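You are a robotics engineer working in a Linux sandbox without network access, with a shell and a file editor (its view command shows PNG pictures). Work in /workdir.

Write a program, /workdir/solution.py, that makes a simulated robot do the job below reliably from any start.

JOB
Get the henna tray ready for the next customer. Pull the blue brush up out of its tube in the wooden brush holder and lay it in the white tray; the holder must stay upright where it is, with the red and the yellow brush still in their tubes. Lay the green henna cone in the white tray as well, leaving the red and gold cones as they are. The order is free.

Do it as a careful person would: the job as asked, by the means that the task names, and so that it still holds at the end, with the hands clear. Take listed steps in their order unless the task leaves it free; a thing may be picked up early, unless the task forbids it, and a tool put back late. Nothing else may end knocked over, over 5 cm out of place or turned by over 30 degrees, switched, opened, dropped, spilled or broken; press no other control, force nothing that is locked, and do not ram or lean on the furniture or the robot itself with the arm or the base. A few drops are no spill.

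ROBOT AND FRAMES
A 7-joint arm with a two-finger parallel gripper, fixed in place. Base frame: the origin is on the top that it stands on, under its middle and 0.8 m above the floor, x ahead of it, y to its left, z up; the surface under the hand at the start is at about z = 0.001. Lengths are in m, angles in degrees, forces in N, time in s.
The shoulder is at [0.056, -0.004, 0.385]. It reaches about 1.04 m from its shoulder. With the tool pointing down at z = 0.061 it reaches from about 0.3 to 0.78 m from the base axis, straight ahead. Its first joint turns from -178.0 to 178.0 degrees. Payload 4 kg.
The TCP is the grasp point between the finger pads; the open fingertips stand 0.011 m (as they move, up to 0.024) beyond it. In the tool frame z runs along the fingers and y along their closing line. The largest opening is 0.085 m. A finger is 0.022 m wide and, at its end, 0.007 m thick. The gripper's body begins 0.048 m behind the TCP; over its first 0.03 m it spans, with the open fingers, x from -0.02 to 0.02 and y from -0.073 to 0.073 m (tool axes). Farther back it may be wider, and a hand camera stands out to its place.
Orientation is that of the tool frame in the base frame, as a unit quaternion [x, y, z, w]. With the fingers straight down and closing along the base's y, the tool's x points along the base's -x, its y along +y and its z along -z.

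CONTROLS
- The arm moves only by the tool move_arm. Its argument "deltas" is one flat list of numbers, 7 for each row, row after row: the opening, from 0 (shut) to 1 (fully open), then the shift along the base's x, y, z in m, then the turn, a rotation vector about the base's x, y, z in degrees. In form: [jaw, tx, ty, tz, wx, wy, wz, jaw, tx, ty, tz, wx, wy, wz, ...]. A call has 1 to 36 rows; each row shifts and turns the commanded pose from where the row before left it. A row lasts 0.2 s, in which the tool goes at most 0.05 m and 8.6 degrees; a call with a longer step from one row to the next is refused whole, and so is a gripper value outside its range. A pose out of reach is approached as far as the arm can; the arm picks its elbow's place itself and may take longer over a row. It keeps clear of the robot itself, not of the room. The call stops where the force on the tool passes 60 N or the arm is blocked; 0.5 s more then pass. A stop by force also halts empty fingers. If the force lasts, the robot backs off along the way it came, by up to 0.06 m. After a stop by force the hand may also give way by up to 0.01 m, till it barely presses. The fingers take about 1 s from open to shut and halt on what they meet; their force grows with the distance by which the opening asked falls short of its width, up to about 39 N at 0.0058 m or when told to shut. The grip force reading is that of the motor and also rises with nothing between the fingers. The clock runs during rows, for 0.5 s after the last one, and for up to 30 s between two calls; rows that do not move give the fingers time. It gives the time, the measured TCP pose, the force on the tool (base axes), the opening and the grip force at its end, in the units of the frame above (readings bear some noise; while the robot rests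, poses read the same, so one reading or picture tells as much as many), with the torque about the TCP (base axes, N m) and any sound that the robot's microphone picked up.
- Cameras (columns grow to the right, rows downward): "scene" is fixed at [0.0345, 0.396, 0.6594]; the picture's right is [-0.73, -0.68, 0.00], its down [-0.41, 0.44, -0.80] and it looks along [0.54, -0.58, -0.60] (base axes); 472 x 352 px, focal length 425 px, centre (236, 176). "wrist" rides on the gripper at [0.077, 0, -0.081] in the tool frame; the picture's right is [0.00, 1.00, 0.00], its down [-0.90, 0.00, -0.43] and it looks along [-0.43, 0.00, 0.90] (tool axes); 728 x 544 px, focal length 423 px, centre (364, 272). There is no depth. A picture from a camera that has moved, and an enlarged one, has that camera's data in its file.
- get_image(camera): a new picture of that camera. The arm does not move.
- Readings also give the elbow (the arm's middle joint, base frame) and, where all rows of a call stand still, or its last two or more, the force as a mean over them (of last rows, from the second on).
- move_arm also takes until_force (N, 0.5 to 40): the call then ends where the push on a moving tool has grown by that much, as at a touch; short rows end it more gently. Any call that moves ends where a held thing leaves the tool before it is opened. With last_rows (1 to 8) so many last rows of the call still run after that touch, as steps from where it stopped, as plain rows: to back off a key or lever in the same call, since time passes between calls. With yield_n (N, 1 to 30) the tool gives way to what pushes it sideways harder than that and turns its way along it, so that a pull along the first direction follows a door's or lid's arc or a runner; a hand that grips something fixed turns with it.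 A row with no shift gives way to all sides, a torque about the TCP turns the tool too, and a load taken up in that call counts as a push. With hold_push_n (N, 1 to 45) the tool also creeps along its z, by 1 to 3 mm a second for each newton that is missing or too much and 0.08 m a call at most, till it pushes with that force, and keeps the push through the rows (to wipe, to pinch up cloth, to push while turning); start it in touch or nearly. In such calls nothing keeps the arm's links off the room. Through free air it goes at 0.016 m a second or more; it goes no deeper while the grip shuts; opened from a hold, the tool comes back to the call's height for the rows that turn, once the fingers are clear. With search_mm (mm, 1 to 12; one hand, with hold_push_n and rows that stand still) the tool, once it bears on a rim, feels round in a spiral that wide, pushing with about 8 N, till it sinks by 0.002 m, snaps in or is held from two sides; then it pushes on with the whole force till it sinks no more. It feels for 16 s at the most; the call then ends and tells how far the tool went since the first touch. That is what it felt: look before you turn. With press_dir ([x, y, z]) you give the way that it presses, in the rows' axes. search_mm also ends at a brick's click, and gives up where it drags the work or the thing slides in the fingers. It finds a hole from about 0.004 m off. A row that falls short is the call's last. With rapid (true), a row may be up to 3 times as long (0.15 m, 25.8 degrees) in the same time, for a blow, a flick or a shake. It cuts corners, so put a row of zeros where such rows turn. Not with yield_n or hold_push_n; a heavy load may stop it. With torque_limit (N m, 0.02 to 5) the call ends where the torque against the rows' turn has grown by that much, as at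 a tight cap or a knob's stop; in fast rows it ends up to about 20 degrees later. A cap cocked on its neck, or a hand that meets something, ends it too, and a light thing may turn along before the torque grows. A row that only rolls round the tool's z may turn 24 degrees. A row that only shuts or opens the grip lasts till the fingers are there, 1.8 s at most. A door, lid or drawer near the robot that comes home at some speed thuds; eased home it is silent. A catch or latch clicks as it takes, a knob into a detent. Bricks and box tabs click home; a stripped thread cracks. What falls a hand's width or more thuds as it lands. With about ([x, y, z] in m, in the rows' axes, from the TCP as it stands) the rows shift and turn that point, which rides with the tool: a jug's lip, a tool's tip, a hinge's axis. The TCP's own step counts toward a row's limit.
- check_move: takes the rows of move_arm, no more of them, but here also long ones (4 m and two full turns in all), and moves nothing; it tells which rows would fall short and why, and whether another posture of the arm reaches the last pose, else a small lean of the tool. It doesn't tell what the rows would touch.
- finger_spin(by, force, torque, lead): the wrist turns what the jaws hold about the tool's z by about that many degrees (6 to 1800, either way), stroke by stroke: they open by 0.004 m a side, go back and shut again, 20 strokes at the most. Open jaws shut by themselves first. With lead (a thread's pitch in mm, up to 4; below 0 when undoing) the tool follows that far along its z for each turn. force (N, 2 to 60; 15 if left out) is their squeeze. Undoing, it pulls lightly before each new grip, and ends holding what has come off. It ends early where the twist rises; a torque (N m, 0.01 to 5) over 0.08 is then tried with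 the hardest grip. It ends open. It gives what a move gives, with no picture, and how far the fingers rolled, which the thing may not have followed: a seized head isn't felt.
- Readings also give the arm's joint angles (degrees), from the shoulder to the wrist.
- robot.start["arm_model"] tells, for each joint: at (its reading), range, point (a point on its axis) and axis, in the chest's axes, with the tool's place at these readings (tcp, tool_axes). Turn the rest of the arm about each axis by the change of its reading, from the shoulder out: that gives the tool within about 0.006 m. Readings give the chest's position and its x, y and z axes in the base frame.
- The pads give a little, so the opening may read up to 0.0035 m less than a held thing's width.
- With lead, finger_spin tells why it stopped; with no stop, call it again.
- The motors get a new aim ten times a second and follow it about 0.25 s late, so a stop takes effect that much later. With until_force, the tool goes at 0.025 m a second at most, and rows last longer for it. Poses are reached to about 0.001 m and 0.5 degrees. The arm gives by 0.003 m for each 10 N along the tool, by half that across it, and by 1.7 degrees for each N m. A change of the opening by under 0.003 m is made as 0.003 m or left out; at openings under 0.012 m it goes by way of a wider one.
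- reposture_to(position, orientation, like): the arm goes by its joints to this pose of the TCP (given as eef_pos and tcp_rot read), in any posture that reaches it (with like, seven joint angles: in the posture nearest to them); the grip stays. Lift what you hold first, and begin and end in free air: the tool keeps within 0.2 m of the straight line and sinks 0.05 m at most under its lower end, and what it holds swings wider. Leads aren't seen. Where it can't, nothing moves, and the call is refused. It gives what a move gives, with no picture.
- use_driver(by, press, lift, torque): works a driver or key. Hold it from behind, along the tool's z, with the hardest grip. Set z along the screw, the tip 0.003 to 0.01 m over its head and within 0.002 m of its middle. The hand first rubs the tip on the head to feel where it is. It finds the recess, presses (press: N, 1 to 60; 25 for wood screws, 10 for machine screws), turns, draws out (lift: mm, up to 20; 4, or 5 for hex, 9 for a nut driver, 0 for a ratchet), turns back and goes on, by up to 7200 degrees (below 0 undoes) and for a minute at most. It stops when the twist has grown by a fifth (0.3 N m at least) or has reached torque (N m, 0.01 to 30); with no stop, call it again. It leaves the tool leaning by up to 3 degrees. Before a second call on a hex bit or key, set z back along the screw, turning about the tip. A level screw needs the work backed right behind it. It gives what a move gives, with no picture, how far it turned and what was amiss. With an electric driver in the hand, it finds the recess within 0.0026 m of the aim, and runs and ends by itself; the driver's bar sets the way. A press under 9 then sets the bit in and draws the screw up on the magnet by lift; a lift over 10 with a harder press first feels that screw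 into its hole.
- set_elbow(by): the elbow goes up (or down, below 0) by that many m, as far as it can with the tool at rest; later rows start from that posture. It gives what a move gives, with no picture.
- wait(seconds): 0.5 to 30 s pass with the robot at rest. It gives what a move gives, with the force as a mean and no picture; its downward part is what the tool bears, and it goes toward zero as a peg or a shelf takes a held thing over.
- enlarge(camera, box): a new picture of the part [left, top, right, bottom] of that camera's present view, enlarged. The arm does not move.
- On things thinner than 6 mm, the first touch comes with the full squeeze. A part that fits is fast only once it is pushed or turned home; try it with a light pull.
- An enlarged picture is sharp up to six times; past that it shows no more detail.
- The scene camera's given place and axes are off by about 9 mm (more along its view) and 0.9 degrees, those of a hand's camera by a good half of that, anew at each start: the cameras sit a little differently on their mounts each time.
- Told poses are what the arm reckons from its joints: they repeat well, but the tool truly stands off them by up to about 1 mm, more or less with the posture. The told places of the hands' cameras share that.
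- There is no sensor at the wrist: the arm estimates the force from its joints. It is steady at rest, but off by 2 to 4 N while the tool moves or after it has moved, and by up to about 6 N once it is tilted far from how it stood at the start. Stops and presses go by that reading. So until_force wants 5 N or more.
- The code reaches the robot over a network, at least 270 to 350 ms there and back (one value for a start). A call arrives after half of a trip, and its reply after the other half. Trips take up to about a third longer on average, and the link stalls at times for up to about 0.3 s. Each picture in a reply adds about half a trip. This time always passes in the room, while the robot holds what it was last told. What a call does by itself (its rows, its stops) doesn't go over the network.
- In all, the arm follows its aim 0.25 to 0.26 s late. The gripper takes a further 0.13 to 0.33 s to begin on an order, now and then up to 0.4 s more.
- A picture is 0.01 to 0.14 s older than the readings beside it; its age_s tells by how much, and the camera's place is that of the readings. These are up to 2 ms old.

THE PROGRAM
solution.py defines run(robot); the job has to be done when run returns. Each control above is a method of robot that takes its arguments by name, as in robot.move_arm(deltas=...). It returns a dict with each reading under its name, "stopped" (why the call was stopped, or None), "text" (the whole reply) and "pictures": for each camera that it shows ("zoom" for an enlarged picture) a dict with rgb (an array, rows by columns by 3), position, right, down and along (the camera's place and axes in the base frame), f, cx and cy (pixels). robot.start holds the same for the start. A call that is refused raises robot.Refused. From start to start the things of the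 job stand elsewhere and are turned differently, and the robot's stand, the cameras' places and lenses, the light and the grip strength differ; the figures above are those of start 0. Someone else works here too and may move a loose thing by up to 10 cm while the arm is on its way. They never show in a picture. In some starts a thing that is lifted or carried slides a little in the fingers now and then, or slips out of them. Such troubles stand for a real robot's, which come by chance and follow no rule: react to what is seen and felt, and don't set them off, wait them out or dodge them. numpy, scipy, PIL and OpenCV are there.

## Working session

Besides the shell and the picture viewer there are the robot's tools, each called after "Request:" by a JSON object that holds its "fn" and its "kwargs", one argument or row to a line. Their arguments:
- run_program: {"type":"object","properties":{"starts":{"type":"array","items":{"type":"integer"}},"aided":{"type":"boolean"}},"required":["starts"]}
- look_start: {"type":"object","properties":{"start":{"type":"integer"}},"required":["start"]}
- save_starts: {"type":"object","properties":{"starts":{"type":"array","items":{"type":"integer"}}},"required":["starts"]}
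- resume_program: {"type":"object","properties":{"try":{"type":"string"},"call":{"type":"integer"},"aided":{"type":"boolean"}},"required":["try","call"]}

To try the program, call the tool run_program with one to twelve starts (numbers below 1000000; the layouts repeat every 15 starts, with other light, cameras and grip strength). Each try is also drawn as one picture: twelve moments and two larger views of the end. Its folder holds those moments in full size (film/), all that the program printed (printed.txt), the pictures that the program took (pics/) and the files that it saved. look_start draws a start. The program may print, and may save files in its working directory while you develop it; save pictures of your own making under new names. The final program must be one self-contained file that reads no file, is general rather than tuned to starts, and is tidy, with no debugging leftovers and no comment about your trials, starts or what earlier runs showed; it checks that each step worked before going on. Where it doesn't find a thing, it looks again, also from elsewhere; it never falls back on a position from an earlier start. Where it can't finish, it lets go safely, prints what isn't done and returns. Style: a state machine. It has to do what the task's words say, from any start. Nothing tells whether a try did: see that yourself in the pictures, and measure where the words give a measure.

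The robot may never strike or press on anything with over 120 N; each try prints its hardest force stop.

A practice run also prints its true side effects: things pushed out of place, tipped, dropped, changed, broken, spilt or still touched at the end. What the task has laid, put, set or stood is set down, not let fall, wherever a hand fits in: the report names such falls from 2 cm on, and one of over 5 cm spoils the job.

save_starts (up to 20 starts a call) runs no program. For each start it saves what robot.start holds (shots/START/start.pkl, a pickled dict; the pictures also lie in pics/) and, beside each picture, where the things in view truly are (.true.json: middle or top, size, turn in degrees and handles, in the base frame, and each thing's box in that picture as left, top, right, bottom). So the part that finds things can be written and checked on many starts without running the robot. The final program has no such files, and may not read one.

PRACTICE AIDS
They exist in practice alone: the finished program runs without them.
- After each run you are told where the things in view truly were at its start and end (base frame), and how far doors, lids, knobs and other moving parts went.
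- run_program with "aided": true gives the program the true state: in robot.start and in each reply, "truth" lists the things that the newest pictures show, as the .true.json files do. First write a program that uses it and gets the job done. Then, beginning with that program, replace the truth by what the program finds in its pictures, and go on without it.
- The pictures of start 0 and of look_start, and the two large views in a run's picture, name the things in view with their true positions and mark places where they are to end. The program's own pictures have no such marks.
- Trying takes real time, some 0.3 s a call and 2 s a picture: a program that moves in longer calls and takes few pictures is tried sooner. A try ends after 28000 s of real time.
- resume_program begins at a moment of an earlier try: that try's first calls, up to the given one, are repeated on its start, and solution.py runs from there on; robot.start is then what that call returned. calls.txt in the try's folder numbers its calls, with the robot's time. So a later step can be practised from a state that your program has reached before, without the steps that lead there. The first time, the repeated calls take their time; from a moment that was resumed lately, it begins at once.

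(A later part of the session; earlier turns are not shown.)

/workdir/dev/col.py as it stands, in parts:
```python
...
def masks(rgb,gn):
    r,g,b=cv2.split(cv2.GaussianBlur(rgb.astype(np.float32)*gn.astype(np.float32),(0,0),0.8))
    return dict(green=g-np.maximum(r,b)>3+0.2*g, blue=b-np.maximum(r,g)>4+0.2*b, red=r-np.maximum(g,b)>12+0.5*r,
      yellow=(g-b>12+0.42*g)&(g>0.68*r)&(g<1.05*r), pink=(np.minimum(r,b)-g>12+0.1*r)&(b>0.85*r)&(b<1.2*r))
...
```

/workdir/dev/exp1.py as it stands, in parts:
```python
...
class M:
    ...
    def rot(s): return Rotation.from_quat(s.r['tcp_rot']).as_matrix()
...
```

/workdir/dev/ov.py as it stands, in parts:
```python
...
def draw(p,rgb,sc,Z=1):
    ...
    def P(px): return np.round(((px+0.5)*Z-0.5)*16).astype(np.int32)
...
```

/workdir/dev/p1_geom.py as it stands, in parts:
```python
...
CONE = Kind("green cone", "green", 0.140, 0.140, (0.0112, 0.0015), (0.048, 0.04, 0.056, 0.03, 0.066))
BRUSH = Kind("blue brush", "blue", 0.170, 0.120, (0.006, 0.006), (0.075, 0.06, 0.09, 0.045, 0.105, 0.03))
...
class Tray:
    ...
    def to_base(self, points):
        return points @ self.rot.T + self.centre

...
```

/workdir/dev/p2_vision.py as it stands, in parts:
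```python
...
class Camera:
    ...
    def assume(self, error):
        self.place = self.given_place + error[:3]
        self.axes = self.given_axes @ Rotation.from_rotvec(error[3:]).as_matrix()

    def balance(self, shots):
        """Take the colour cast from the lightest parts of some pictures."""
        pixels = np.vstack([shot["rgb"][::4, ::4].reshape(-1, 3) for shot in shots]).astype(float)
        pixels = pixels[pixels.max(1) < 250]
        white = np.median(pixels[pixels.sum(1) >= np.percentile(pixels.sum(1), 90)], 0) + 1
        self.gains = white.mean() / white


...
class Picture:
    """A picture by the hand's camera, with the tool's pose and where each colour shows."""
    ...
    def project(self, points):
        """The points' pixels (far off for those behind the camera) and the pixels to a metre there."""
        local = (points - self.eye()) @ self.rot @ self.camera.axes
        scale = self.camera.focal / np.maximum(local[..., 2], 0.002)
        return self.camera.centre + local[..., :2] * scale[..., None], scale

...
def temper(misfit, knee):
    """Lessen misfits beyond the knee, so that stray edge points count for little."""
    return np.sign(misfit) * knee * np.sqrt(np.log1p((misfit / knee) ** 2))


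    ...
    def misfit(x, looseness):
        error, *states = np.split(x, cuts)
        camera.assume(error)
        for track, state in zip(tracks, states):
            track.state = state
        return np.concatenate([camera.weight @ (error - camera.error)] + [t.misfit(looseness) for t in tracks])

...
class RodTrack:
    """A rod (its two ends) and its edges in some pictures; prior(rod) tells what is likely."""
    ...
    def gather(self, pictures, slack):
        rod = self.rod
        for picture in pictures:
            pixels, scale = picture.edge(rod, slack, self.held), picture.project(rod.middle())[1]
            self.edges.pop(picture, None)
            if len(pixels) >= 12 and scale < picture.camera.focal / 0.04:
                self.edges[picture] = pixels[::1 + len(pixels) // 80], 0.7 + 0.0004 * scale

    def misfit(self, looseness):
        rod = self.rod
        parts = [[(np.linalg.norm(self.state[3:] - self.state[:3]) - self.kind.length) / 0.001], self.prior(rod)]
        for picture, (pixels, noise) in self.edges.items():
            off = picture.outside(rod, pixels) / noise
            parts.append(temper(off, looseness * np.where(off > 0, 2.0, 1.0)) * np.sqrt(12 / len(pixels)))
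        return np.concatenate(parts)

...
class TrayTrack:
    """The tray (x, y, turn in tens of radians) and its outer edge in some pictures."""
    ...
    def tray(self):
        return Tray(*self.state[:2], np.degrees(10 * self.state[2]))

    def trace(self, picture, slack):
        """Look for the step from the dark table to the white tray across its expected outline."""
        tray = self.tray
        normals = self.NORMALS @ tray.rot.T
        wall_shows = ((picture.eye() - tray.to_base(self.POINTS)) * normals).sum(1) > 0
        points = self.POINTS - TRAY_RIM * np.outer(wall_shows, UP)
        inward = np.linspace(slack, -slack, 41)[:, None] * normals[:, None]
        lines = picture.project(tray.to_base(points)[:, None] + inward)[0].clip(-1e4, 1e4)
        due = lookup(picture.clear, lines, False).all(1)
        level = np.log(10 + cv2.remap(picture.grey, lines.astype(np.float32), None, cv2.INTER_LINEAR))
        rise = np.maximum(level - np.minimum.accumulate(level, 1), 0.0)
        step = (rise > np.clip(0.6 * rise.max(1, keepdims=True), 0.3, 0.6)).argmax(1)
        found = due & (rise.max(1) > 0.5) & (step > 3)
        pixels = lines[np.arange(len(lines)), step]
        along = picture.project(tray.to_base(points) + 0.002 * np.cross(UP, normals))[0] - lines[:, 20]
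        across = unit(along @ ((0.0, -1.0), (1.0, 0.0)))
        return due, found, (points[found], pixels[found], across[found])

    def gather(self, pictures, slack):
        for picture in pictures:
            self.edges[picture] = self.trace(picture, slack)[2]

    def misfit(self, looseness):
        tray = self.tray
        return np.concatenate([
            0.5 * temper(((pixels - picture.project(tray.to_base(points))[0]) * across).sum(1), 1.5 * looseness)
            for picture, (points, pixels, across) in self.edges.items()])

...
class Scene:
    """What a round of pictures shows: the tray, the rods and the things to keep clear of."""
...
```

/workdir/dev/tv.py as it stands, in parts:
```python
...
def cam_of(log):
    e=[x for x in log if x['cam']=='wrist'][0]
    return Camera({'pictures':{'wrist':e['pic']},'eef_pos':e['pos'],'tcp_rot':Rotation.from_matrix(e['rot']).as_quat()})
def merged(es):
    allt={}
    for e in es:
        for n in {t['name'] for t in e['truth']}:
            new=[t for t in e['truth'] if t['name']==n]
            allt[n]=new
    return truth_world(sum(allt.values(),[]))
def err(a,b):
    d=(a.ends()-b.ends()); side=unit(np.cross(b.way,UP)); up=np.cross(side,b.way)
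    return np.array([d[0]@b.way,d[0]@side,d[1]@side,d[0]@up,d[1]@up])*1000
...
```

View /workdir/dev/sheet.png

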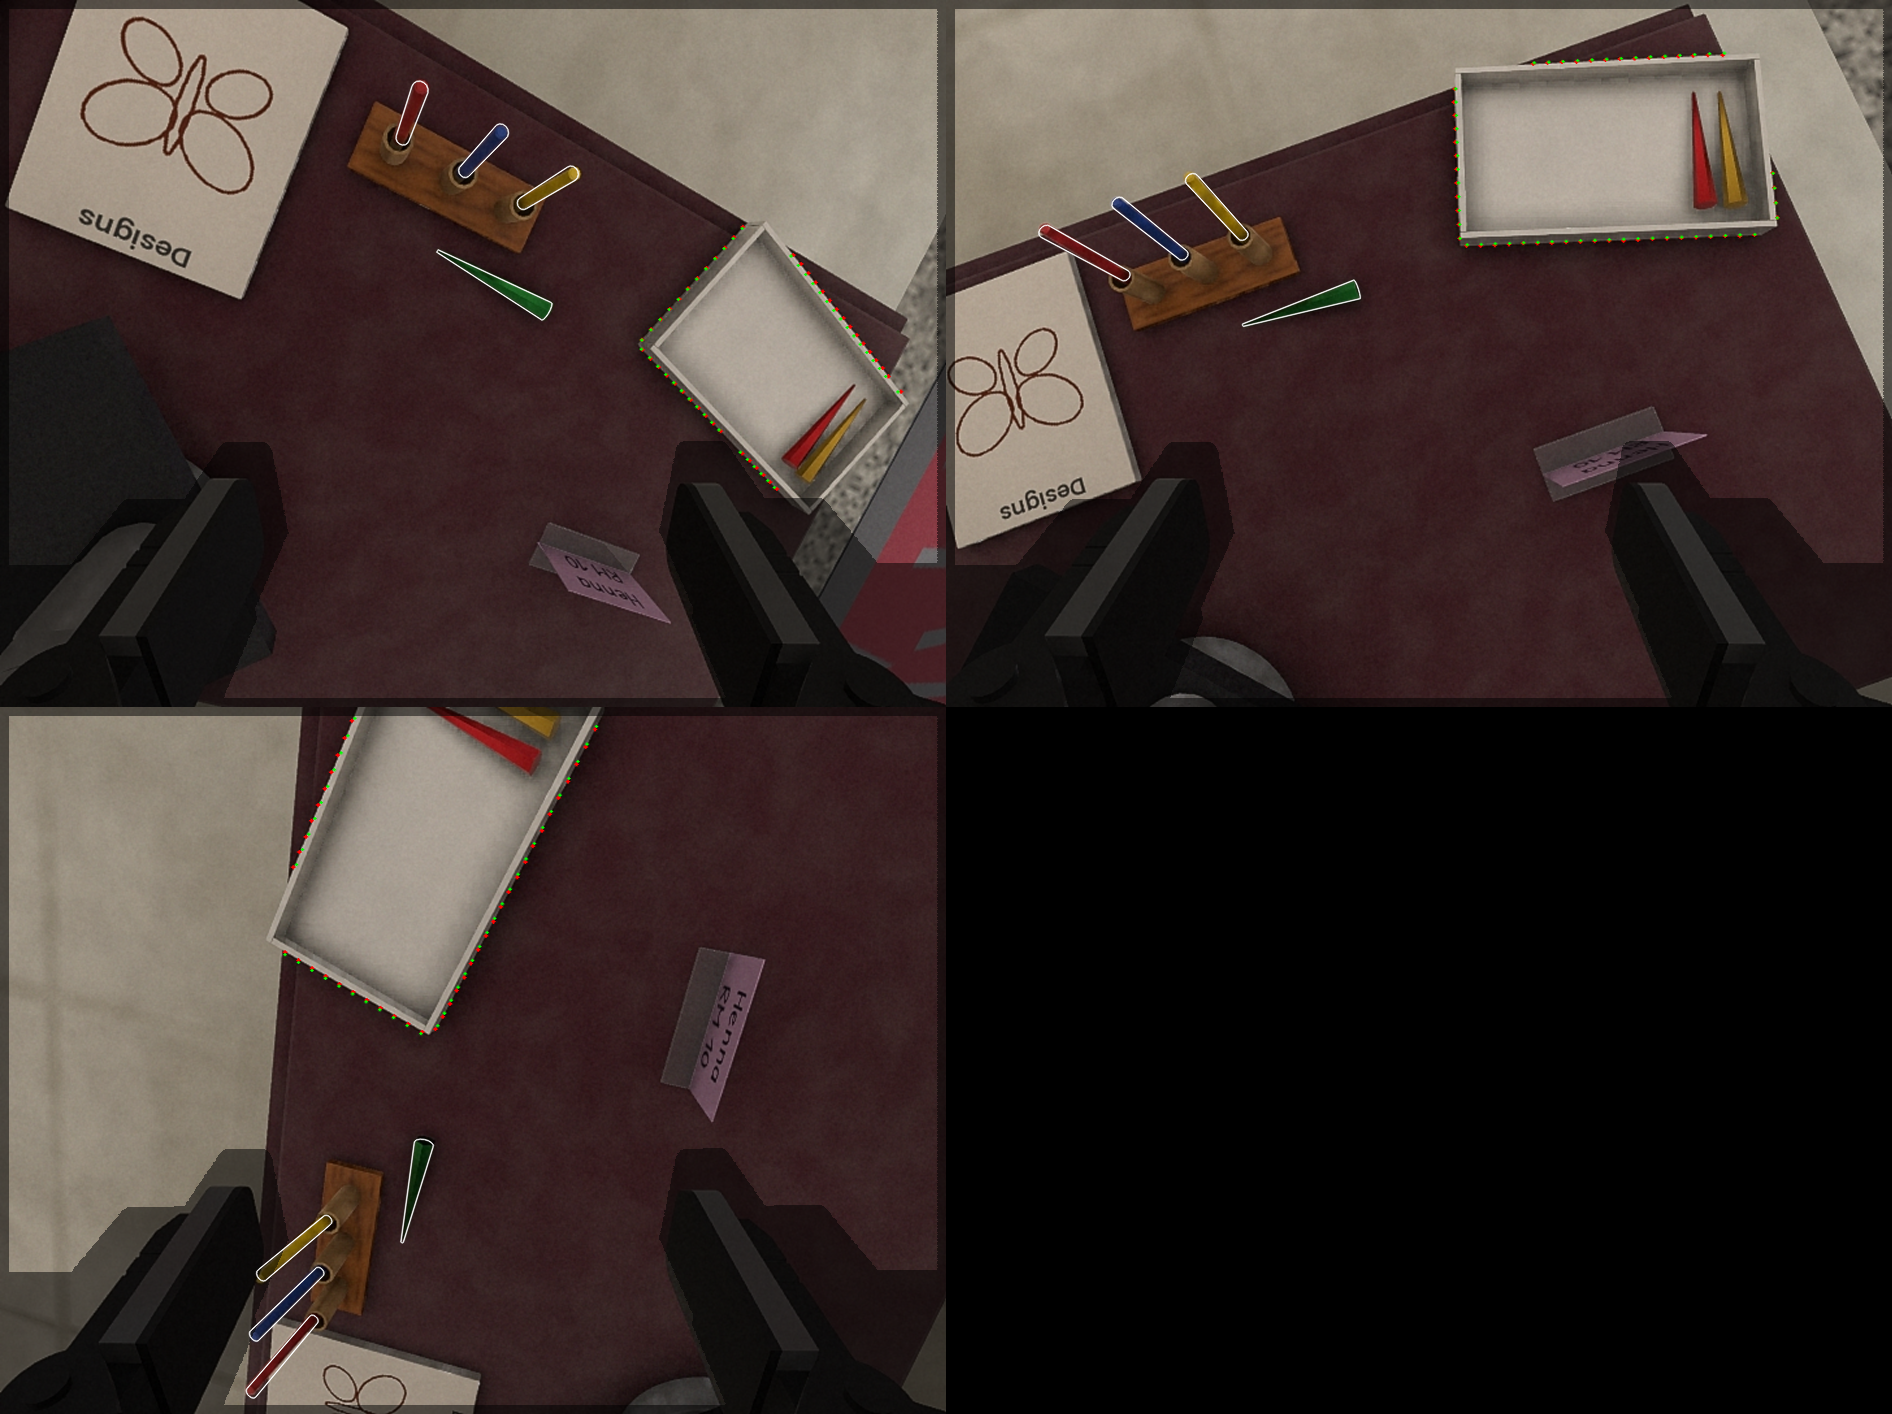

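```bash
cd /workdir; python - <<'EOF'
s=open('dev/p2_vision.py').read()
old=s[s.index("        level = np.log(10 + cv2.remap"):s.index("        along = picture.project(tray.to_base(points) + 0.002")]
new='''        level = 10 + cv2.remap(picture.grey, lines.astype(np.float32), None, cv2.INTER_LINEAR)
        slope = np.gradient(cv2.GaussianBlur(level, (7, 1), 0), axis=1)
        risen = level > 1.3 * np.minimum.accumulate(level, 1)
        peaks = risen & (slope > np.roll(slope, -1, 1)) & (slope > 0.2 * slope.max(1, keepdims=True))
        step = peaks.argmax(1)
        found = due & (step > 3) & (step < 38) & (level[:, :4].mean(1) < 0.6 * level.max(1))
        pixels = lines[np.arange(len(lines)), step]
'''
s=s.replace(old,new)
s=s.replace("0.5 * temper(((pixels","0.2 * temper(((pixels")
open('dev/p2_vision.py','w').write(s)
EOF
python dev/ov.py runs/006_start1; python dev/tv.py | grep -v over
```

```text
[ 0.  0. -0.] 0.025 423.4
[ 0.   0.   0.  -0.2  0.   0.   0.   0.  -0.2  0.  -0.2 -0.2 -3.5 -3.6 -3.6 -3.4 -3.5 -3.5 -3.4 -3.4 -3.5 -3.5 -3.3 -3.4 -3.4 -3.5 -3.3  0.7  0.8  0.8  0.6  0.6  0.5
  0.5  0.6  0.8  0.6  0.7  0.5  0.7  0.5  0.6  0.3]
[0.2 0.4 0.2] 0.055 423.4
[-0.2 -0.5 -0.6 -1.5 -1.5 -1.2 -2.  -1.2 -0.9 -1.4 -1.4 -1.7 -1.1 -0.8  0.5  0.2  0.4  0.1  0.3  0.5  0.4  0.6  0.3  0.5  0.2  0.6 -0.8 -0.8 -0.8 -0.7 -1.  -1.  -0.9
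 -0.9 -0.9 -1.1 -0.8 -1.1 -1.  -0.8 -1.3 -1.  -0.9 -0.9 -0.9 -1.4 -0.9]
[-0.8 -0.4 -0.1] 0.036 423.4
[ 0.6  0.6  0.6  0.9  0.9  0.6  0.8  0.8  0.8  0.8  0.8 -1.7 -1.8 -1.5 -1.9 -1.6 -1.7 -1.4 -1.8 -1.5  0.  -0.3  0.4 -0.2 -0.2  0.1 -0.2 -0.1 -0.1 -0.4 -0.4 -0.1 -0.4
 -0.3 -0.3 -0.3 -0.3 -0.3 -0.2 -0.5 -0.5]
runs/006_start0/log.pkl 6.3s mount [-2.1  0.7 -3.8 -5.  -5.3 -1.5] sd [2.4 1.9 1.9 3.8 3.4 4.5]
  tray [ 2.  -2.9] 0.2 [array([19., 43., 56., 34.]), array([12., 21., 56., 20.])] ['green', 'blue', 'red', 'yellow'] 1882
   cone [-0.3 -2.5 -2.4  1.8  0.5] 2.79
   brush [ 2.2 -2.1 -3.2 -0.2  3.5] 2.91
     cone entry [-0.7 -2.2 -1.9  1.2 -0.1] [1.0, 1.0] [1.0, 1.0]
     brush entry [ 2.9 -1.3 -2.3  0.9  6.3] [1.0, 1.0] [1.0, 1.0]
runs/006_start1/log.pkl 7.5s mount [ 11.8   5.5  -0.4   4.6 -12.5  19.5] sd [2.6 2.2 2.2 3.6 3.5 5.5]
  tray [ 5.  -7.8] -1.5 [array([22., 56., 59., 36.]), array([ 4., 36., 59., 35.])] ['green', 'blue', 'red', 'yellow'] 1935
   cone [-1.8  6.6  9.   0.5 -0.6] 2.69
   brush [  2.3  -3.8  -4.8 -13.7  -8.7] 3.0
     cone entry [-2.5  6.1  5.   0.  -0.7] [1.0, 0.98] [1.0, 0.96]
runs/006_start10/log.pkl 5.8s mount [ 4.3 -0.1 -0.2 -0.8 -1.4  8.8] sd [1.7 2.1 1.8 2.8 3.2 4.6]
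  tray [1.7 0.5] 0.3 [array([27., 62., 57., 36.]), array([27., 62., 57., 36.])] ['green', 'blue', 'red', 'yellow'] 2116
   cone [-0.8  0.6  1.2  0.9 -0.3] 2.97
   brush [ 2.6  1.9 -2.8 -0.8  3.4] 2.34
     cone entry [ 0.5 -0.4  0.5  1.3 -0.2] [0.92, 0.92] [0.92, 0.92]
runs/006_start11/log.pkl 6.1s mount [0.3 0.9 8.2 1.6 0.  4.8] sd [2.3 2.  1.8 3.3 3.2 4.9]
  tray [-1.1 -0.2] -0.4 [array([22., 54., 56., 35.]), array([19., 39., 56., 23.])] ['green', 'blue', 'red', 'yellow'] 1749
   cone [0.2 0.9 1.9 2.3 0.3] 2.81
   brush [0.  1.1 1.1 0.2 0.5] 2.71
     cone entry [0.4 1.4 1.5 2.4 0.4] [1.0, 1.0] [1.0, 1.0]
runs/006_start12/log.pkl 5.4s mount [-0.5  1.7 -0.8 -4.4 -2.8  3.9] sd [2.  2.  1.8 3.  3.1 4.5]
  tray [ 1.5 -0.8] -0.7 [array([20., 54., 58., 36.]), array([16., 44., 58., 36.])] ['green', 'blue', 'red', 'yellow'] 2038
   cone [2.5 2.1 1.3 1.4 0.8] 2.91
   brush [ 0.8 -2.2 -3.1 -3.6 -2.2] 2.64
     cone entry [2.3 2.6 1.6 1.  0.6] [0.83, 0.83] [0.83, 0.83]
runs/006_start2/log.pkl 5.6s mount [ 3.7 -0.7 -3.6  6.3  0.4  4.2] sd [2.1 1.9 2.1 3.4 3.1 4.3]
  tray [-2.5 -1.3] -0.2 [array([24., 37., 61., 31.]), array([24., 36., 61.,  0.])] ['green', 'blue', 'red', 'yellow'] 1954
   cone [ 1.2  0.  -0.5  2.1  0.1] 2.81
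   brush [ 1.6 -1.1 -3.   0.4  1.9] 2.72
     cone entry [ 1.2  0.3 -0.6  2.1 -0. ] [1.0, 1.0] [1.0, 1.0]
runs/006_start3/log.pkl 6.0s mount [-2.2  2.3  0.8 -3.4 -3.9 -3.2] sd [1.8 2.1 1.7 2.8 3.1 5. ]
  tray [ 0.4 -1.8] -0.3 [array([27., 63., 63., 36.]), array([27., 60., 63., 32.])] ['green', 'blue', 'red', 'yellow'] 2078
   cone [ 3.3 -2.4 -0.3  1.5  0.8] 2.91
   brush [ 1.6 -1.  -2.1 -1.6 -1.5] 2.28
     cone entry [ 1.8 -0.8 -0.1  2.   0.7] [0.83, 0.83] [0.83, 0.83]
runs/006_start5/log.pkl 5.8s mount [-1.  -0.9 -2.7 -1.8 -2.4  6.6] sd [2.4 2.1 2.  3.8 3.7 4.6]
  tray [2.  0.8] -0.1 [array([24., 58., 48., 36.]), array([ 3., 57., 44., 36.])] ['green', 'blue', 'red', 'yellow'] 1861
   cone [-0.8 -0.8 -0.6  1.2 -0.1] 2.62
   brush [ 1.4  0.6 -0.6 -3.1  1.1] 2.66
     cone entry [ 0.1 -1.1 -0.9  1.1  0.2] [0.96, 0.96] [0.96, 0.96]
runs/006_start7/log.pkl 5.7s mount [ 2.2  2.  -7.4 -5.2 -5.8  8. ] sd [2.3 2.1 2.1 3.2 3.4 5.2]
  tray [ 0.9 -0.1] 0.1 [array([18., 59., 46., 36.]), array([ 0., 50., 42., 36.])] ['green', 'blue', 'red', 'yellow'] 1910
   cone [2.4 0.2 0.6 1.2 0.4] 2.88
   brush [ 3.2 -0.1 -2.  -1.3  1.1] 2.91
     cone entry [1.8 0.4 0.6 1.1 0.7] [1.0, 1.0] [1.0, 0.96]
runs/003_start9/log.pkl 4.1s mount [ 2.1 -0.7 -8.8  1.3 -5.1 -9.3] sd [2.7 2.2 1.8 4.7 3.8 5.1]
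  tray [0.1 1.7] 0.6 [array([12., 40., 41., 23.]), array([ 5., 31., 40., 22.])] ['green', 'blue', 'red', 'yellow'] 2339
   cone [ 5.  -1.1 -0.6  2.2  0.3] 2.01
   brush [ 1.9 -0.5 -0.5 -0.   3.7] 2.0
     cone entry [ 3.  -0.8  0.5  1.5 -0.2] [1.0, 1.0] [1.0, 1.0]
     cone at [ 3.  -0.7  0.6  1.  -0.4] [0.77, 0.77] [0.77, 0.77]
     brush entry [ 1.6 -0.9  0.1 -0.4  3.3] [1.0, 1.0] [1.0, 1.0]
     brush at [ 1.8 -0.6 -0.6 -0.4  3.1] [1.0, 1.0] [1.0, 1.0]
```

```bash
cd /workdir; cat > dev/cal.py <<'EOF'
exec(open('dev/tv.py').read().split("if __name__")[0])
K=[0.0,1.0]
def project(self, points):
    local = (points - self.eye()) @ self.rot @ self.camera.axes
    scale = K[1]*self.camera.focal / np.maximum(local[..., 2], 0.002)
    xy=local[..., :2] * scale[..., None]; r2=np.minimum((xy**2).sum(-1,keepdims=True)/self.camera.focal**2,2)
    return self.camera.centre + xy*(1+K[0]*r2), scale
Picture.project=project
for f in sorted(glob.glob('runs/006*/log.pkl')):
    log=pickle.load(open(f,'rb')); S=[e for e in log if e['tag']=='survey']
    if len(S)<3: continue
    K[:]=0,1
    cam=cam_of(log); cam.balance([e['pic'] for e in S]); P=[Picture(cam,e['pic'],0.085) for e in S]; w0=cam.weight.copy()
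    sc=Scene(cam,P); W=merged(S); tracks=[sc.tray_track,*sc.tracks.values()]
    cuts = np.cumsum([8] + [len(t.state) for t in tracks])[:-1]
    x0=np.concatenate([cam.error,[0,0]]+[t.state for t in tracks])
    print(f[9:16],cam.focal)
    for free in ((0,0),(1,0),(0,1),(1,1)):
        def mis(x):
            e,*st=np.split(x,cuts); cam.assume(e[:6]); K[:]=e[6]*free[0],1+e[7]*free[1]
            for t,s in zip(tracks,st): t.state=s
            return np.concatenate([w0@e[:6],e[6:]/0.1]+[t.misfit(1.0) for t in tracks])
        r=least_squares(mis,x0,x_scale=0.01,ftol=1e-5,max_nfev=30); mis(r.x)
        print('  ',free,round(r.cost,1),r.x[:8]*1000,err(sc.tracks[CONE].rod,W['cone']),err(sc.tracks[BRUSH].rod,W['brush']))
EOF
python dev/cal.py; grep swing runs/006_start1/printed.txt | head -3 | cut -c1-250
```

```text
start0/ 423.4
   (0, 0) 40.2 [-2.1  0.7 -3.8 -5.  -5.3 -1.5  0.   0. ] [-0.3 -2.5 -2.4  1.8  0.5] [ 2.2 -2.  -3.2 -0.2  3.5]
   (1, 0) 40.2 [-2.2  0.8 -3.6 -5.1 -5.5 -1.6 -1.9 -0. ] [-0.2 -2.5 -2.3  1.8  0.5] [ 2.2 -2.1 -3.2 -0.1  3.5]
   (0, 1) 39.6 [-3.1  1.  -1.2 -5.1 -6.  -1.6 -0.  -7.3] [-0.8 -2.4 -2.3  1.8  0.5] [ 1.9 -1.9 -2.8 -0.3  3.1]
   (1, 1) 39.5 [ -3.3   0.6  -1.1  -4.6  -5.4  -1.    9.2 -10.8] [-1.4 -2.5 -2.4  1.9  0.6] [ 1.8 -1.8 -2.7 -0.6  2.8]
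start1/ 423.4
   (0, 0) 60.5 [ 11.8   5.5  -0.4   4.6 -12.5  19.5   0.    0. ] [-1.8  6.6  9.   0.5 -0.6] [  2.3  -3.8  -4.7 -13.7  -8.7]
   (1, 0) 60.4 [ 11.5   5.4   0.5   4.3 -12.3  19.1  -6.8  -0. ] [-1.8  6.5  8.8  0.5 -0.6] [  2.1  -3.7  -4.8 -13.6  -8.4]
   (0, 1) 58.7 [ 10.7   4.9   4.6   3.2 -12.6  16.9   0.  -17.8] [-0.6  7.5  9.2  0.8 -0.5] [  0.7  -2.1  -2.4 -14.1  -9.3]
   (1, 1) 57.2 [ 10.9   4.9   4.1   3.6 -13.5  17.1  42.  -31.8] [ 0.7  8.9 10.4  1.2 -0.2] [  0.8  -1.3  -0.3 -15.3 -11.1]
start10 423.4
   (0, 0) 47.3 [ 4.3 -0.1 -0.2 -0.8 -1.4  8.8  0.   0. ] [-0.8  0.6  1.2  0.9 -0.3] [ 2.6  1.9 -2.8 -0.8  3.4]
   (1, 0) 47.3 [ 4.3 -0.1 -0.2 -0.8 -1.4  8.8  0.   0. ] [-0.8  0.6  1.2  0.9 -0.3] [ 2.6  1.9 -2.8 -0.8  3.4]
   (0, 1) 47.2 [ 3.7 -0.1  0.8 -0.6 -1.4  8.6 -0.  -2.6] [-1.   0.5  1.1  1.  -0.3] [ 2.6  1.9 -2.7 -0.8  3.4]
   (1, 1) 47.0 [ 3.7 -0.1  0.8 -0.6 -1.8  8.6 14.8 -7.8] [-1.6  0.2  0.5  1.  -0.3] [ 2.5  2.3 -1.9 -0.9  3.5]
start11 423.4
   (0, 0) 60.2 [0.3 0.9 8.2 1.6 0.  4.7 0.  0. ] [0.2 0.9 1.9 2.3 0.3] [0.  1.1 1.1 0.2 0.5]
   (1, 0) 60.1 [ 0.6  0.7  7.   2.   0.3  5.2  6.7 -0. ] [0.1 0.9 2.  2.5 0.4] [ 0.1  1.2  1.3 -0.   0.2]
   (0, 1) 58.4 [ 2.1  0.6  2.6  2.1  1.3  6.  -0.  15.3] [1.  0.9 2.1 2.5 0.4] [ 0.6  0.5 -0.4  0.4  1.9]
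   (1, 1) 57.7 [  2.2   1.    2.6   1.3   1.4   5.5 -19.   24.8] [1.8 1.  2.1 2.1 0.2] [ 0.7 -0.  -1.7  1.3  3.8]
start12 423.4
   (0, 0) 35.3 [-0.5  1.7 -0.8 -4.4 -2.8  3.9 -0.   0. ] [2.5 2.1 1.3 1.4 0.8] [ 0.8 -2.2 -3.1 -3.7 -2.2]
   (1, 0) 35.2 [-0.8  1.6  0.1 -4.6 -2.6  3.7 -5.   0. ] [2.6 2.3 1.4 1.3 0.7] [ 0.5 -2.3 -3.3 -3.5 -2. ]
   (0, 1) 35.2 [-0.9  1.8  0.3 -4.4 -3.   3.9  0.  -2.7] [2.5 2.  1.2 1.4 0.8] [ 0.6 -2.2 -2.9 -3.6 -2.3]
   (1, 1) 35.2 [-0.8  1.7  0.3 -4.6 -2.7  3.8 -4.1 -0.8] [2.6 2.2 1.4 1.3 0.7] [ 0.5 -2.3 -3.2 -3.5 -2.1]
start2/ 423.4
   (0, 0) 42.6 [ 3.7 -0.7 -3.6  6.3  0.5  4.2 -0.  -0. ] [ 1.2  0.  -0.5  2.1  0.1] [ 1.6 -1.1 -3.   0.4  1.9]
   (1, 0) 41.8 [  2.7   0.3  -1.1   5.9  -1.2   3.8 -15.6   0. ] [ 1.  -0.3 -0.9  1.7 -0.2] [ 1.6 -1.4 -3.4  0.8  2.2]
   (0, 1) 42.0 [  2.3  -0.2  -0.2   6.6  -1.    4.    0.  -10.7] [ 1.9  0.5 -0.1  2.1  0. ] [ 1.  -0.7 -2.2  0.1  1.2]
   (1, 1) 41.7 [  2.3   0.2  -0.3   6.2  -1.4   3.8 -10.3  -5.3] [ 1.4  0.  -0.5  1.8 -0.1] [ 1.3 -1.1 -2.9  0.5  1.8]
start3/ 423.4
   (0, 0) 49.2 [-2.2  2.3  0.8 -3.4 -3.9 -3.2  0.   0. ] [ 3.3 -2.4 -0.3  1.5  0.8] [ 1.6 -1.  -2.1 -1.6 -1.5]
   (1, 0) 49.1 [-2.6  2.1  1.9 -3.7 -3.7 -3.4 -7.5  0. ] [ 3.3 -2.2 -0.2  1.5  0.8] [ 1.4 -1.1 -2.2 -1.5 -1.4]
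   (0, 1) 49.0 [-1.5  2.3 -0.8 -3.5 -3.7 -2.6 -0.   4.1] [ 3.6 -2.2 -0.   1.4  0.8] [ 1.7 -1.1 -2.5 -1.7 -1.6]
   (1, 1) 48.5 [ -1.3   2.1  -0.3  -4.   -3.4  -2.8 -17.6   9. ] [ 3.9 -1.6  0.7  1.3  0.7] [ 1.4 -1.4 -3.2 -1.5 -1.3]
start5/ 423.4
   (0, 0) 42.1 [-1.  -0.9 -2.7 -1.8 -2.4  6.6  0.   0. ] [-0.8 -0.8 -0.6  1.2 -0.1] [ 1.5  0.6 -0.6 -3.1  1.1]
   (1, 0) 42.1 [-1.  -0.9 -2.8 -1.7 -2.4  6.6  0.6 -0. ] [-0.8 -0.8 -0.6  1.2 -0.1] [ 1.5  0.6 -0.6 -3.1  1.1]
   (0, 1) 41.9 [-1.8 -0.8 -0.7 -1.8 -2.8  6.5 -0.  -5.8] [-1.  -0.7 -0.5  1.3 -0. ] [ 1.2  0.8 -0.3 -3.2  0.8]
   (1, 1) 41.7 [-2.  -1.  -0.7 -1.3 -2.5  7.1 13.7 -9.2] [-1.2 -0.7 -0.5  1.4  0.1] [ 1.2  0.8 -0.  -3.5  0.4]
start7/ 423.4
   (0, 0) 45.8 [ 2.2  2.  -7.3 -5.3 -5.8  8.   0.  -0. ] [2.4 0.2 0.6 1.1 0.4] [ 3.3 -0.1 -2.  -1.3  1.1]
   (1, 0) 44.6 [  1.5   1.8  -4.4  -6.5  -5.6   6.3 -28.6  -0. ] [2.  0.5 0.3 1.  0.2] [ 2.3  0.1 -2.3 -0.7  1.9]
   (0, 1) 43.9 [ -0.1   1.   -0.8  -6.3  -5.    5.7  -0.  -18.7] [ 2.  -1.6 -1.7  1.6  0.7] [ 2.4  1.  -0.3 -1.4  1. ]
   (1, 1) 43.9 [ -0.1   1.1  -0.8  -6.3  -5.    5.6  -3.  -17.9] [ 2.  -1.5 -1.6  1.5  0.6] [ 2.3  0.9 -0.4 -1.3  1.1]
swing [ 23. -15.  -2. 104.  -2.  72.  47.] t 11.5 [0.3329, 0.1412, 0.504] F [-0.6, -0.5, -0.6] w 0.0853 0.1 [24.9, -15.0, -1.2, 104.1, -0.9, 71.7, 45.9] None {}
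swing [-45.  -8.  -4. 103. -31.  75.  71.] t 15.8 [0.3972, -0.0877, 0.5098] F [-1.8, -1.0, -0.1] w 0.0853 0.0 [-42.2, -8.0, -1.7, 102.9, -30.2, 74.8, 70.6] None {}
swing [-26.  22. -10.  66.  -2.  79. -18.] t 21.8 [0.5799, -0.1521, 0.4859] F [-1.1, -0.6, 0.0] w 0.0853 0.1 [-24.6, 22.1, -7.4, 66.3, -3.2, 78.4, -17.3] None {}
```

```bash
cd /workdir; cat > dev/cal2.py <<'EOF'
exec(open('dev/ov.py').read().split("if __name__=='__main__':\n    log")[0])
log=pickle.load(open(sys.argv[1]+'/log.pkl','rb')); S=[e for e in log if e['tag'] in('survey','cone over','cone entry')]
for e in S: print([(t['name'][:8],t.get('centre',t.get('top')),t['yaw']) for t in e['truth'] if t['name'] in ('henna cone tray','blue dye brush','henna cone')][:3])
cam=cam_of(log); cam.balance([e['pic'] for e in S[:3]]); P=[Picture(cam,e['pic'],0.085) for e in S]; W=merged(S)
w0=cam.weight.copy()
T=[TrayTrack(*W['tray'].pose),RodTrack(W['cone'],lambda r:[]),RodTrack(W['brush'],lambda r:[])]
def solve(PP):
    x=np.zeros(6); cam.assume(x)
    for t in T: t.edges={}
    for slack,l in ((0.02,5),(0.01,2),(0.008,1)):
        for t in T: t.gather(PP,slack)
        def mis(x):
            cam.assume(x); return np.concatenate([w0@x]+[t.misfit(l) for t in T])
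        r=least_squares(mis,x,x_scale=0.01); x=r.x; mis(x)
    print(round(r.cost,1),x*1000)
for p in P: solve([p])
solve(P)
for p in P[:3]:
    pts,px,ac=T[0].edges[p]; print(((px-p.project(T[0].tray.to_base(pts))[0])*ac).sum(1)[::3])
class SC: pass
sc=SC(); sc.tracks={1:T[1],2:T[2]}; sc.tray_track=T[0]; sc.tray=T[0].tray
ims=[draw(p,e['pic']['rgb'],sc,1.3) for p,e in zip(P,S)]
cv2.imwrite('dev/sheet.png',np.vstack([np.hstack(ims[:2]),np.hstack(ims[2:4])]))
EOF
python dev/cal2.py runs/006_start1
```

```text
[('blue dye', [0.46, 0.234, 0.097], -45.0), ('henna co', [0.774, -0.125, 0.006], 117.0), ('henna co', [0.465, 0.115, 0.01], -139.0)]
[('blue dye', [0.46, 0.234, 0.097], -45.0), ('henna co', [0.774, -0.125, 0.006], 117.0), ('henna co', [0.465, 0.115, 0.01], -139.0)]
[('blue dye', [0.46, 0.234, 0.097], -45.0), ('henna co', [0.774, -0.125, 0.006], 117.0), ('henna co', [0.465, 0.115, 0.01], -139.0)]
[('blue dye', [0.46, 0.234, 0.097], -45.0), ('henna co', [0.774, -0.125, 0.006], 117.0), ('henna co', [0.465, 0.115, 0.01], -139.0)]
[('blue dye', [0.46, 0.234, 0.097], -45.0), ('henna co', [0.774, -0.125, 0.006], 117.0), ('henna co', [0.465, 0.115, 0.01], -139.0)]
7.8 [  1.4  -0.3   2.6   8.2 -10.    1.8]
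5.9 [ 3.9 -1.   0.4  8.6 -4.7  0.6]
4.9 [ 1.   0.5  1.5  4.9 -2.6 -2.2]
7.9 [ 2.3  2.8  1.3  3.7 -5.3  2. ]
8.9 [ 3.   3.7  2.3  1.6 -3.6  5. ]
73.8 [  6.4   5.    0.7   2.5 -10.9  -6.1]
[ 3.4  3.6  3.8  3.7 -4.9  3.2  3.1  3.2  3.2  3.3]
[-1.6 -2.2  1.1  1.4  0.5  1.   0.8  0.8  1.1 -0.6 -0.6 -0.8 -0.8 -0.8 -0.8 -0.6]
[ 0.7  0.7  0.9  0.9 -3.2 -3.1 -3.5  1.6  1.6  1.5  1.5  1.4  1.4  1.4]
```

```bash
cd /workdir; cat > dev/cal3.py <<'EOF'
exec(open('dev/cal.py').read().split("for f in sorted")[0])
for f in sorted(glob.glob('runs/006*/log.pkl')):
    log=pickle.load(open(f,'rb')); S=[e for e in log if e['tag'] in('survey','cone over','cone entry')]
    if len(S)<4: continue
    K[:]=0,1
    cam=cam_of(log); cam.balance([e['pic'] for e in S[:3]]); P=[Picture(cam,e['pic'],0.085) for e in S]; W=merged(S); w0=cam.weight.copy()
    T=[TrayTrack(*W['tray'].pose),RodTrack(W['cone'],lambda r:[]),RodTrack(W['brush'],lambda r:[])]
    s0=np.concatenate([t.state for t in T]); cuts=np.cumsum([len(t.state) for t in T])[:-1]
    sd=np.array([.001]*2+[.0006]+[.001]*6+[.001]*6)
    print(f[9:16],S[0]['pic']['f'])
    for free in ((0,0),(1,0),(0,1),(1,1)):
        x=np.zeros(8+len(s0))
        def mis(x,l):
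            cam.assume(x[:6]); K[:]=x[6]*free[0],1+x[7]*free[1]
            for t,s in zip(T,np.split(s0+x[8:],cuts)): t.state=s
            return np.concatenate([w0@x[:6],x[6:8]/0.1,x[8:]/sd]+[t.misfit(l) for t in T])
        for slack,l in ((0.02,8),(0.01,3),(0.008,1)):
            mis(x,l)
            for t in T: t.gather(P,slack)
            r=least_squares(mis,x,args=(l,),x_scale=0.01,ftol=1e-4,max_nfev=15); x=r.x
        print('  ',free,round(r.cost,1),x[:8]*1000)
EOF
python dev/cal3.py
```

```text
start0/ 423.4Traceback (most recent call last):
  File "/workdir/dev/cal3.py", line 18, in <module>
    mis(x,l)
    ~~~^^^^^
  File "/workdir/dev/cal3.py", line 16, in mis
    return np.concatenate([w0@x[:6],x[6:8]/0.1,x[8:]/sd]+[t.misfit(l) for t in T])
                                                          ~~~~~~~~^^^
  File "<string>", line 290, in misfit
ValueError: need at least one array to concatenate
```

```bash
cd /workdir; python - <<'EOF'
s=open('dev/cal3.py').read()
s=s.replace("        for slack,l in ((0.02,8)","        for t in T: t.gather(P,0.02)\n        for slack,l in ((0.02,8)")
open('dev/cal3.py','w').write(s)
EOF
python dev/cal3.py
```

```text
start0/ 423.4
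   (0, 0) 32.1 [-0.9  0.8 -4.4 -6.5 -7.3 -7.3 -0.  -0. ]
   (1, 0) 32.1 [-0.5  0.8 -5.3 -6.3 -7.3 -7.2  6.9  0. ]
   (0, 1) 32.1 [-0.9  0.8 -4.4 -6.5 -7.3 -7.3  0.  -0.2]
   (1, 1) 32.2 [-0.6  0.8 -5.1 -6.3 -7.3 -7.1  7.5 -0.8]
start1/ 423.4
   (0, 0) 68.0 [  5.6   3.7   1.7   4.2 -10.2  -6.4  -0.    0. ]
   (1, 0) 68.1 [  5.6   3.7   1.7   4.2 -10.2  -6.4  -0.4   0. ]
   (0, 1) 67.4 [  7.    4.    0.3   3.1 -10.8  -6.9   0.    6.7]
   (1, 1) 67.0 [  7.    4.1   0.7   3.3 -11.   -7.2 -19.1  11.8]
start10 423.4
   (0, 0) 28.6 [ 3.4  3.1  0.1  0.3 -5.6 11.2 -0.   0. ]
   (1, 0) 28.4 [ 3.1  3.1  0.7  0.3 -5.7 11.1 -5.9 -0. ]
   (0, 1) 28.5 [ 3.1  3.1  0.6  0.4 -5.6 11.1 -0.  -1.8]
   (1, 1) 28.4 [ 2.9  3.1  0.9  0.4 -5.6 11.1 -4.1 -1.4]
start11 423.4
   (0, 0) 30.5 [-1.2 -0.3  9.9  3.9  2.3  4.2  0.   0. ]
   (1, 0) 30.4 [-1.4 -0.3 10.5  3.6  2.2  4.3 -4.9 -0. ]
   (0, 1) 30.4 [-0.9 -0.4  9.3  3.8  2.4  4.3 -0.   1.9]
   (1, 1) 30.1 [ -0.7  -0.4   9.6   3.2   2.5   4.4 -10.9   4.9]
start12 423.4
   (0, 0) 21.9 [-0.9 -1.  -0.8 -5.3  0.3 -3.8 -0.   0. ]
   (1, 0) 21.7 [-1.1 -1.   0.2 -5.7  0.1 -3.6 -6.9 -0. ]
   (0, 1) 21.9 [-1.2 -1.1 -0.  -5.2  0.3 -3.8 -0.  -1.7]
   (1, 1) 21.7 [-1.1 -1.   0.2 -5.7  0.1 -3.6 -7.   0.1]
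start2/ 423.4
   (0, 0) 24.8 [ 4.7 -1.6 -3.9  5.7  1.5  2.1 -0.  -0. ]
   (1, 0) 23.9 [  4.3  -1.5  -2.9   5.7   1.1   1.9 -12.1   0. ]
   (0, 1) 23.0 [  2.7  -0.9  -0.4   6.5  -0.2   1.9  -0.  -10.4]
   (1, 1) 23.0 [ 2.7 -0.9 -0.4  6.4 -0.1  1.9 -2.1 -9.8]
start3/ 423.4
   (0, 0) 32.6 [ -1.5  -1.7   2.7  -6.4   1.6 -11.4  -0.    0. ]
   (1, 0) 32.4 [ -2.   -1.6   3.5  -6.2   1.5 -11.3  -8.9   0. ]
   (0, 1) 32.6 [ -1.8  -1.7   3.1  -6.3   1.6 -11.4   0.   -1.1]
   (1, 1) 32.4 [ -2.   -1.6   3.4  -6.1   1.5 -11.3  -9.2   0.2]
start5/ 423.4
   (0, 0) 27.1 [-5.3  0.4 -2.4  3.7 -3.8  7.2  0.   0. ]
   (1, 0) 27.0 [-5.5  0.4 -2.1  3.8 -3.9  7.2 -4.2  0. ]
   (0, 1) 27.1 [-5.1  0.3 -3.1  3.8 -3.6  7.1  0.   2. ]
   (1, 1) 26.9 [-5.3  0.3 -2.8  3.9 -3.7  7.1 -5.4  2.7]
start7/ 423.4
   (0, 0) 27.8 [ 3.2  1.4 -6.7 -7.4 -5.   5.3  0.  -0. ]
   (1, 0) 25.2 [  2.8   1.3  -2.6  -9.6  -4.9   5.5 -43.    0. ]
   (0, 1) 25.9 [  1.4   1.7  -2.1  -8.1  -5.2   6.3  -0.  -11.5]
   (1, 1) 24.4 [  1.4   1.6  -0.5  -9.2  -5.2   6.  -30.9  -8.4]
```

```bash
cd /workdir; cat >> dev/cal2.py <<'EOF'
for i in range(5): print('without',i); solve(P[:i]+P[i+1:])
solve(P[1:])
for t in T: t.gather(P[:1],0.015)
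p=P[0]; pts,px,ac=T[0].edges[p]; print(((px-p.project(T[0].tray.to_base(pts))[0])*ac).sum(1)[::3])
im=draw(p,S[0]['pic']['rgb'],sc,3)
cv2.imwrite('dev/sheet.png',im[100:1300,700:])
EOF
python dev/cal2.py runs/006_start1 | tail -13; head -5 runs/006_start1/calls.txt | cut -c1-300
```

```text
[ 0.7  0.7  0.9  0.9 -3.2 -3.1 -3.5  1.6  1.6  1.5  1.5  1.4  1.4  1.4]
without 0
36.3 [ 7.9  4.8 -1.4  4.7 -8.8 -8.3]
without 1
45.7 [  7.2   5.4   2.1  -3.1 -13.1  -7. ]
without 2
40.0 [  1.9   7.2   2.    8.8 -21.3   2.5]
without 3
66.0 [  6.7   5.2   0.8   2.  -10.9  -6. ]
without 4
64.5 [ 4.8  4.1  0.5  5.1 -9.2 -5.9]
36.3 [ 7.9  4.8 -1.4  4.7 -8.8 -8.3]
[3.4 3.4 3.8 3.4 5.3 5.  5.1 5.6]
1 0.9 s move_arm
2 11.5 s reposture_to
3 11.8 s get_image
4 15.8 s reposture_to
5 16.2 s get_image
```

View /workdir/dev/sheet.png

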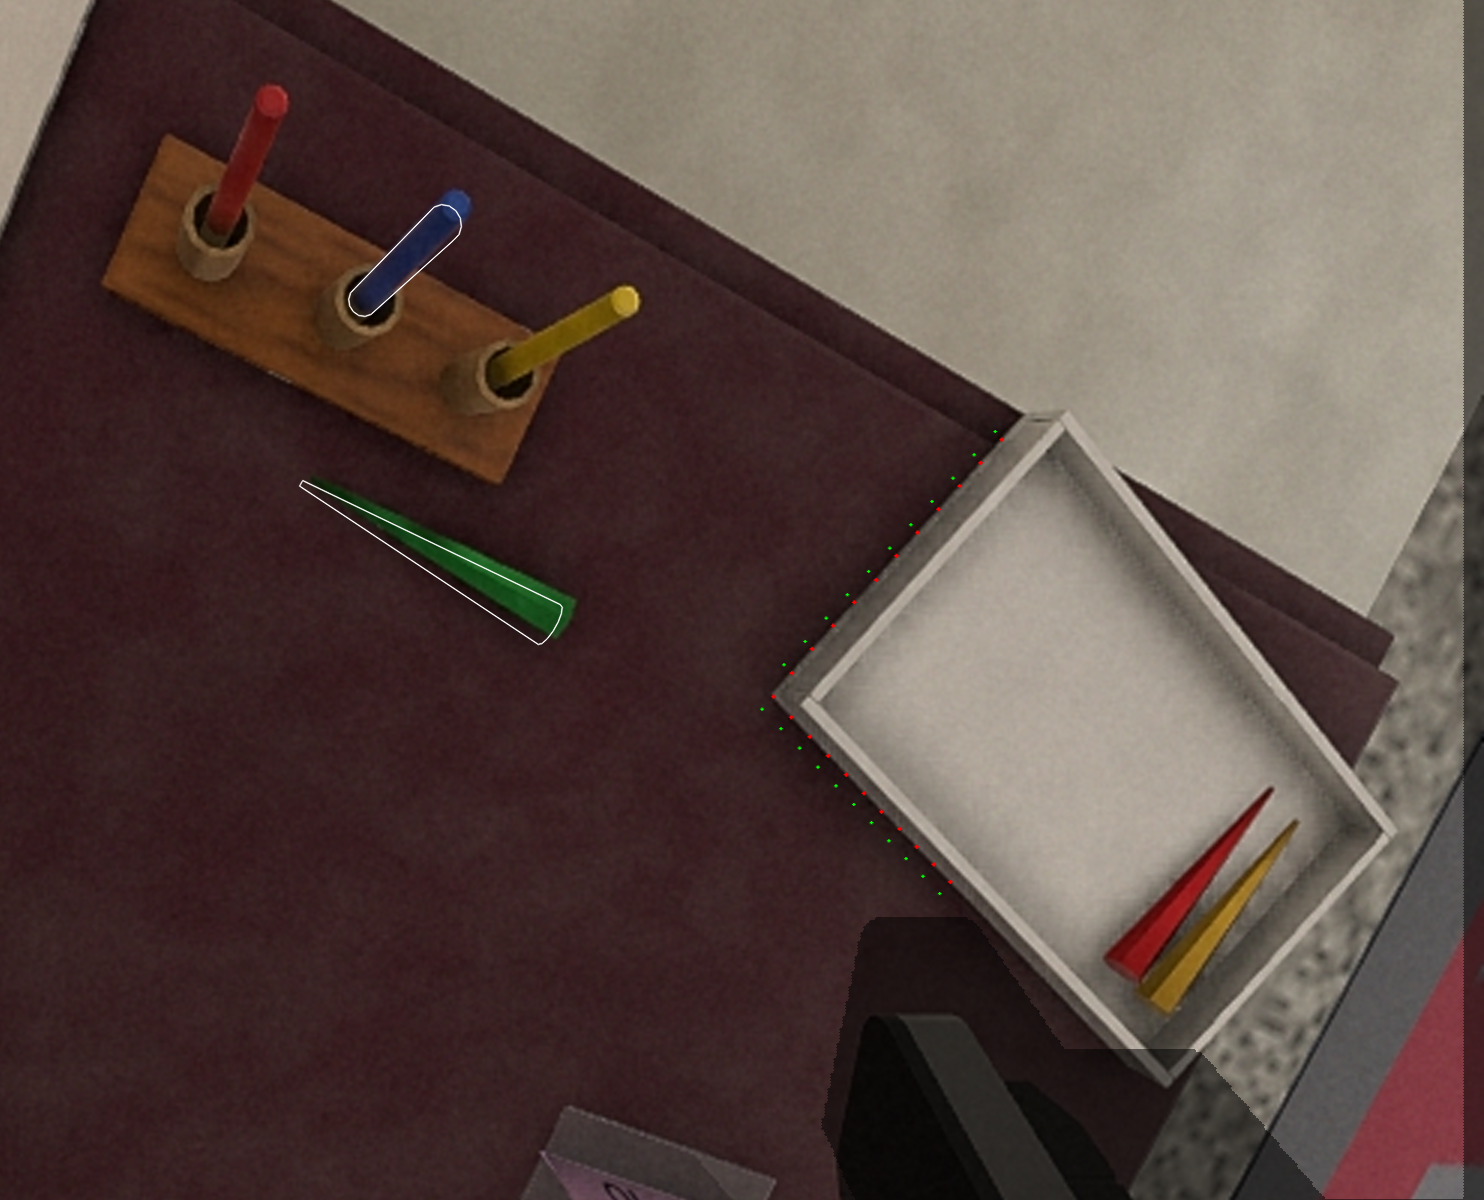

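```bash
cd /workdir; cat > dev/fing.py <<'EOF'
exec(open('dev/tv.py').read().split("if __name__")[0])
tiles=[]
for f in sorted(glob.glob('runs/006*/log.pkl'))+['runs/003_start9/log.pkl']:
    log=pickle.load(open(f,'rb')); S=[e for e in log if e['tag']=='survey']
    if len(S)<3: continue
    cam=cam_of(log); cam.balance([e['pic'] for e in S]); P=[Picture(cam,e['pic'],0.085) for e in S]
    logs=[np.log(10+cv2.GaussianBlur(e['pic']['rgb'].astype(np.float32),(0,0),1.5)) for e in S]
    E=np.min([np.linalg.norm(np.concatenate(np.gradient(l,axis=(0,1)),2),axis=2) for l in logs],0).astype(np.float32)
    E=np.sqrt(E)
    p=P[0]; tip,scale=p.project(p.pos+p.rot@np.array([0.0,-0.046,0.0])); u,v=tip.astype(int)
    left=E[v-70:v+50,u-60:u+70]; right=E[v-78:v+58,::-1][:,u-130:u+140]
    m=cv2.matchTemplate(right,left,cv2.TM_CCOEFF_NORMED); i,j=np.unravel_index(m.argmax(),m.shape)
    shift=-(j-70)/2
    out=''
    for e in log:
        if e['tag'] in('cone up','cone lay entry','brush up') and e['cam']=='wrist' and e['w']>0.008:
            q=Picture(cam,e['pic'],e['w']); c,sc=q.project(q.pos+q.rot@np.array([0,0,0.011])); r=int(c[1])
            cols=np.nonzero(q.masks['green' if 'cone' in e['tag'] else 'blue'][r-25:r+5,300:430])[1]+300
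            if len(cols): out+=' %.1f'%((cols.mean()-c[0])/sc*1000)
    print(f[9:16],'score %.2f'%m.max(),'dy',i-8,'mm %.1f'%(shift/scale*1000),'| held',out)
    tiles.append(np.hstack([left,right[i:i+120,j:j+130]]))
cv2.imwrite('dev/sheet.png',np.vstack([np.hstack(tiles[:5]),np.hstack(tiles[5:10])])*600)
EOF
python dev/fing.py
```

```text
start0/ score 0.93 dy 3 mm 0.8 | held  0.9 1.0 1.0
start1/ score 0.71 dy 4 mm -2.0 | held  -2.2
start10 score 0.82 dy -3 mm -2.1 | held 
start11 score 0.89 dy -1 mm 0.1 | held 
start12 score 0.89 dy 0 mm 1.0 | held 
start2/ score 0.73 dy 0 mm 2.4 | held  2.6
start3/ score 0.87 dy 1 mm 1.6 | held 
start5/ score 0.92 dy -2 mm 1.0 | held 
start7/ score 0.91 dy -3 mm -0.6 | held 
start9/ score 0.84 dy 1 mm -0.9 | held  -0.9 -0.6 -1.2[ WARN:0@1.889] global loadsave.cpp:1063 imwrite_ Unsupported depth image for selected encoder is fallbacked to CV_8U.
```

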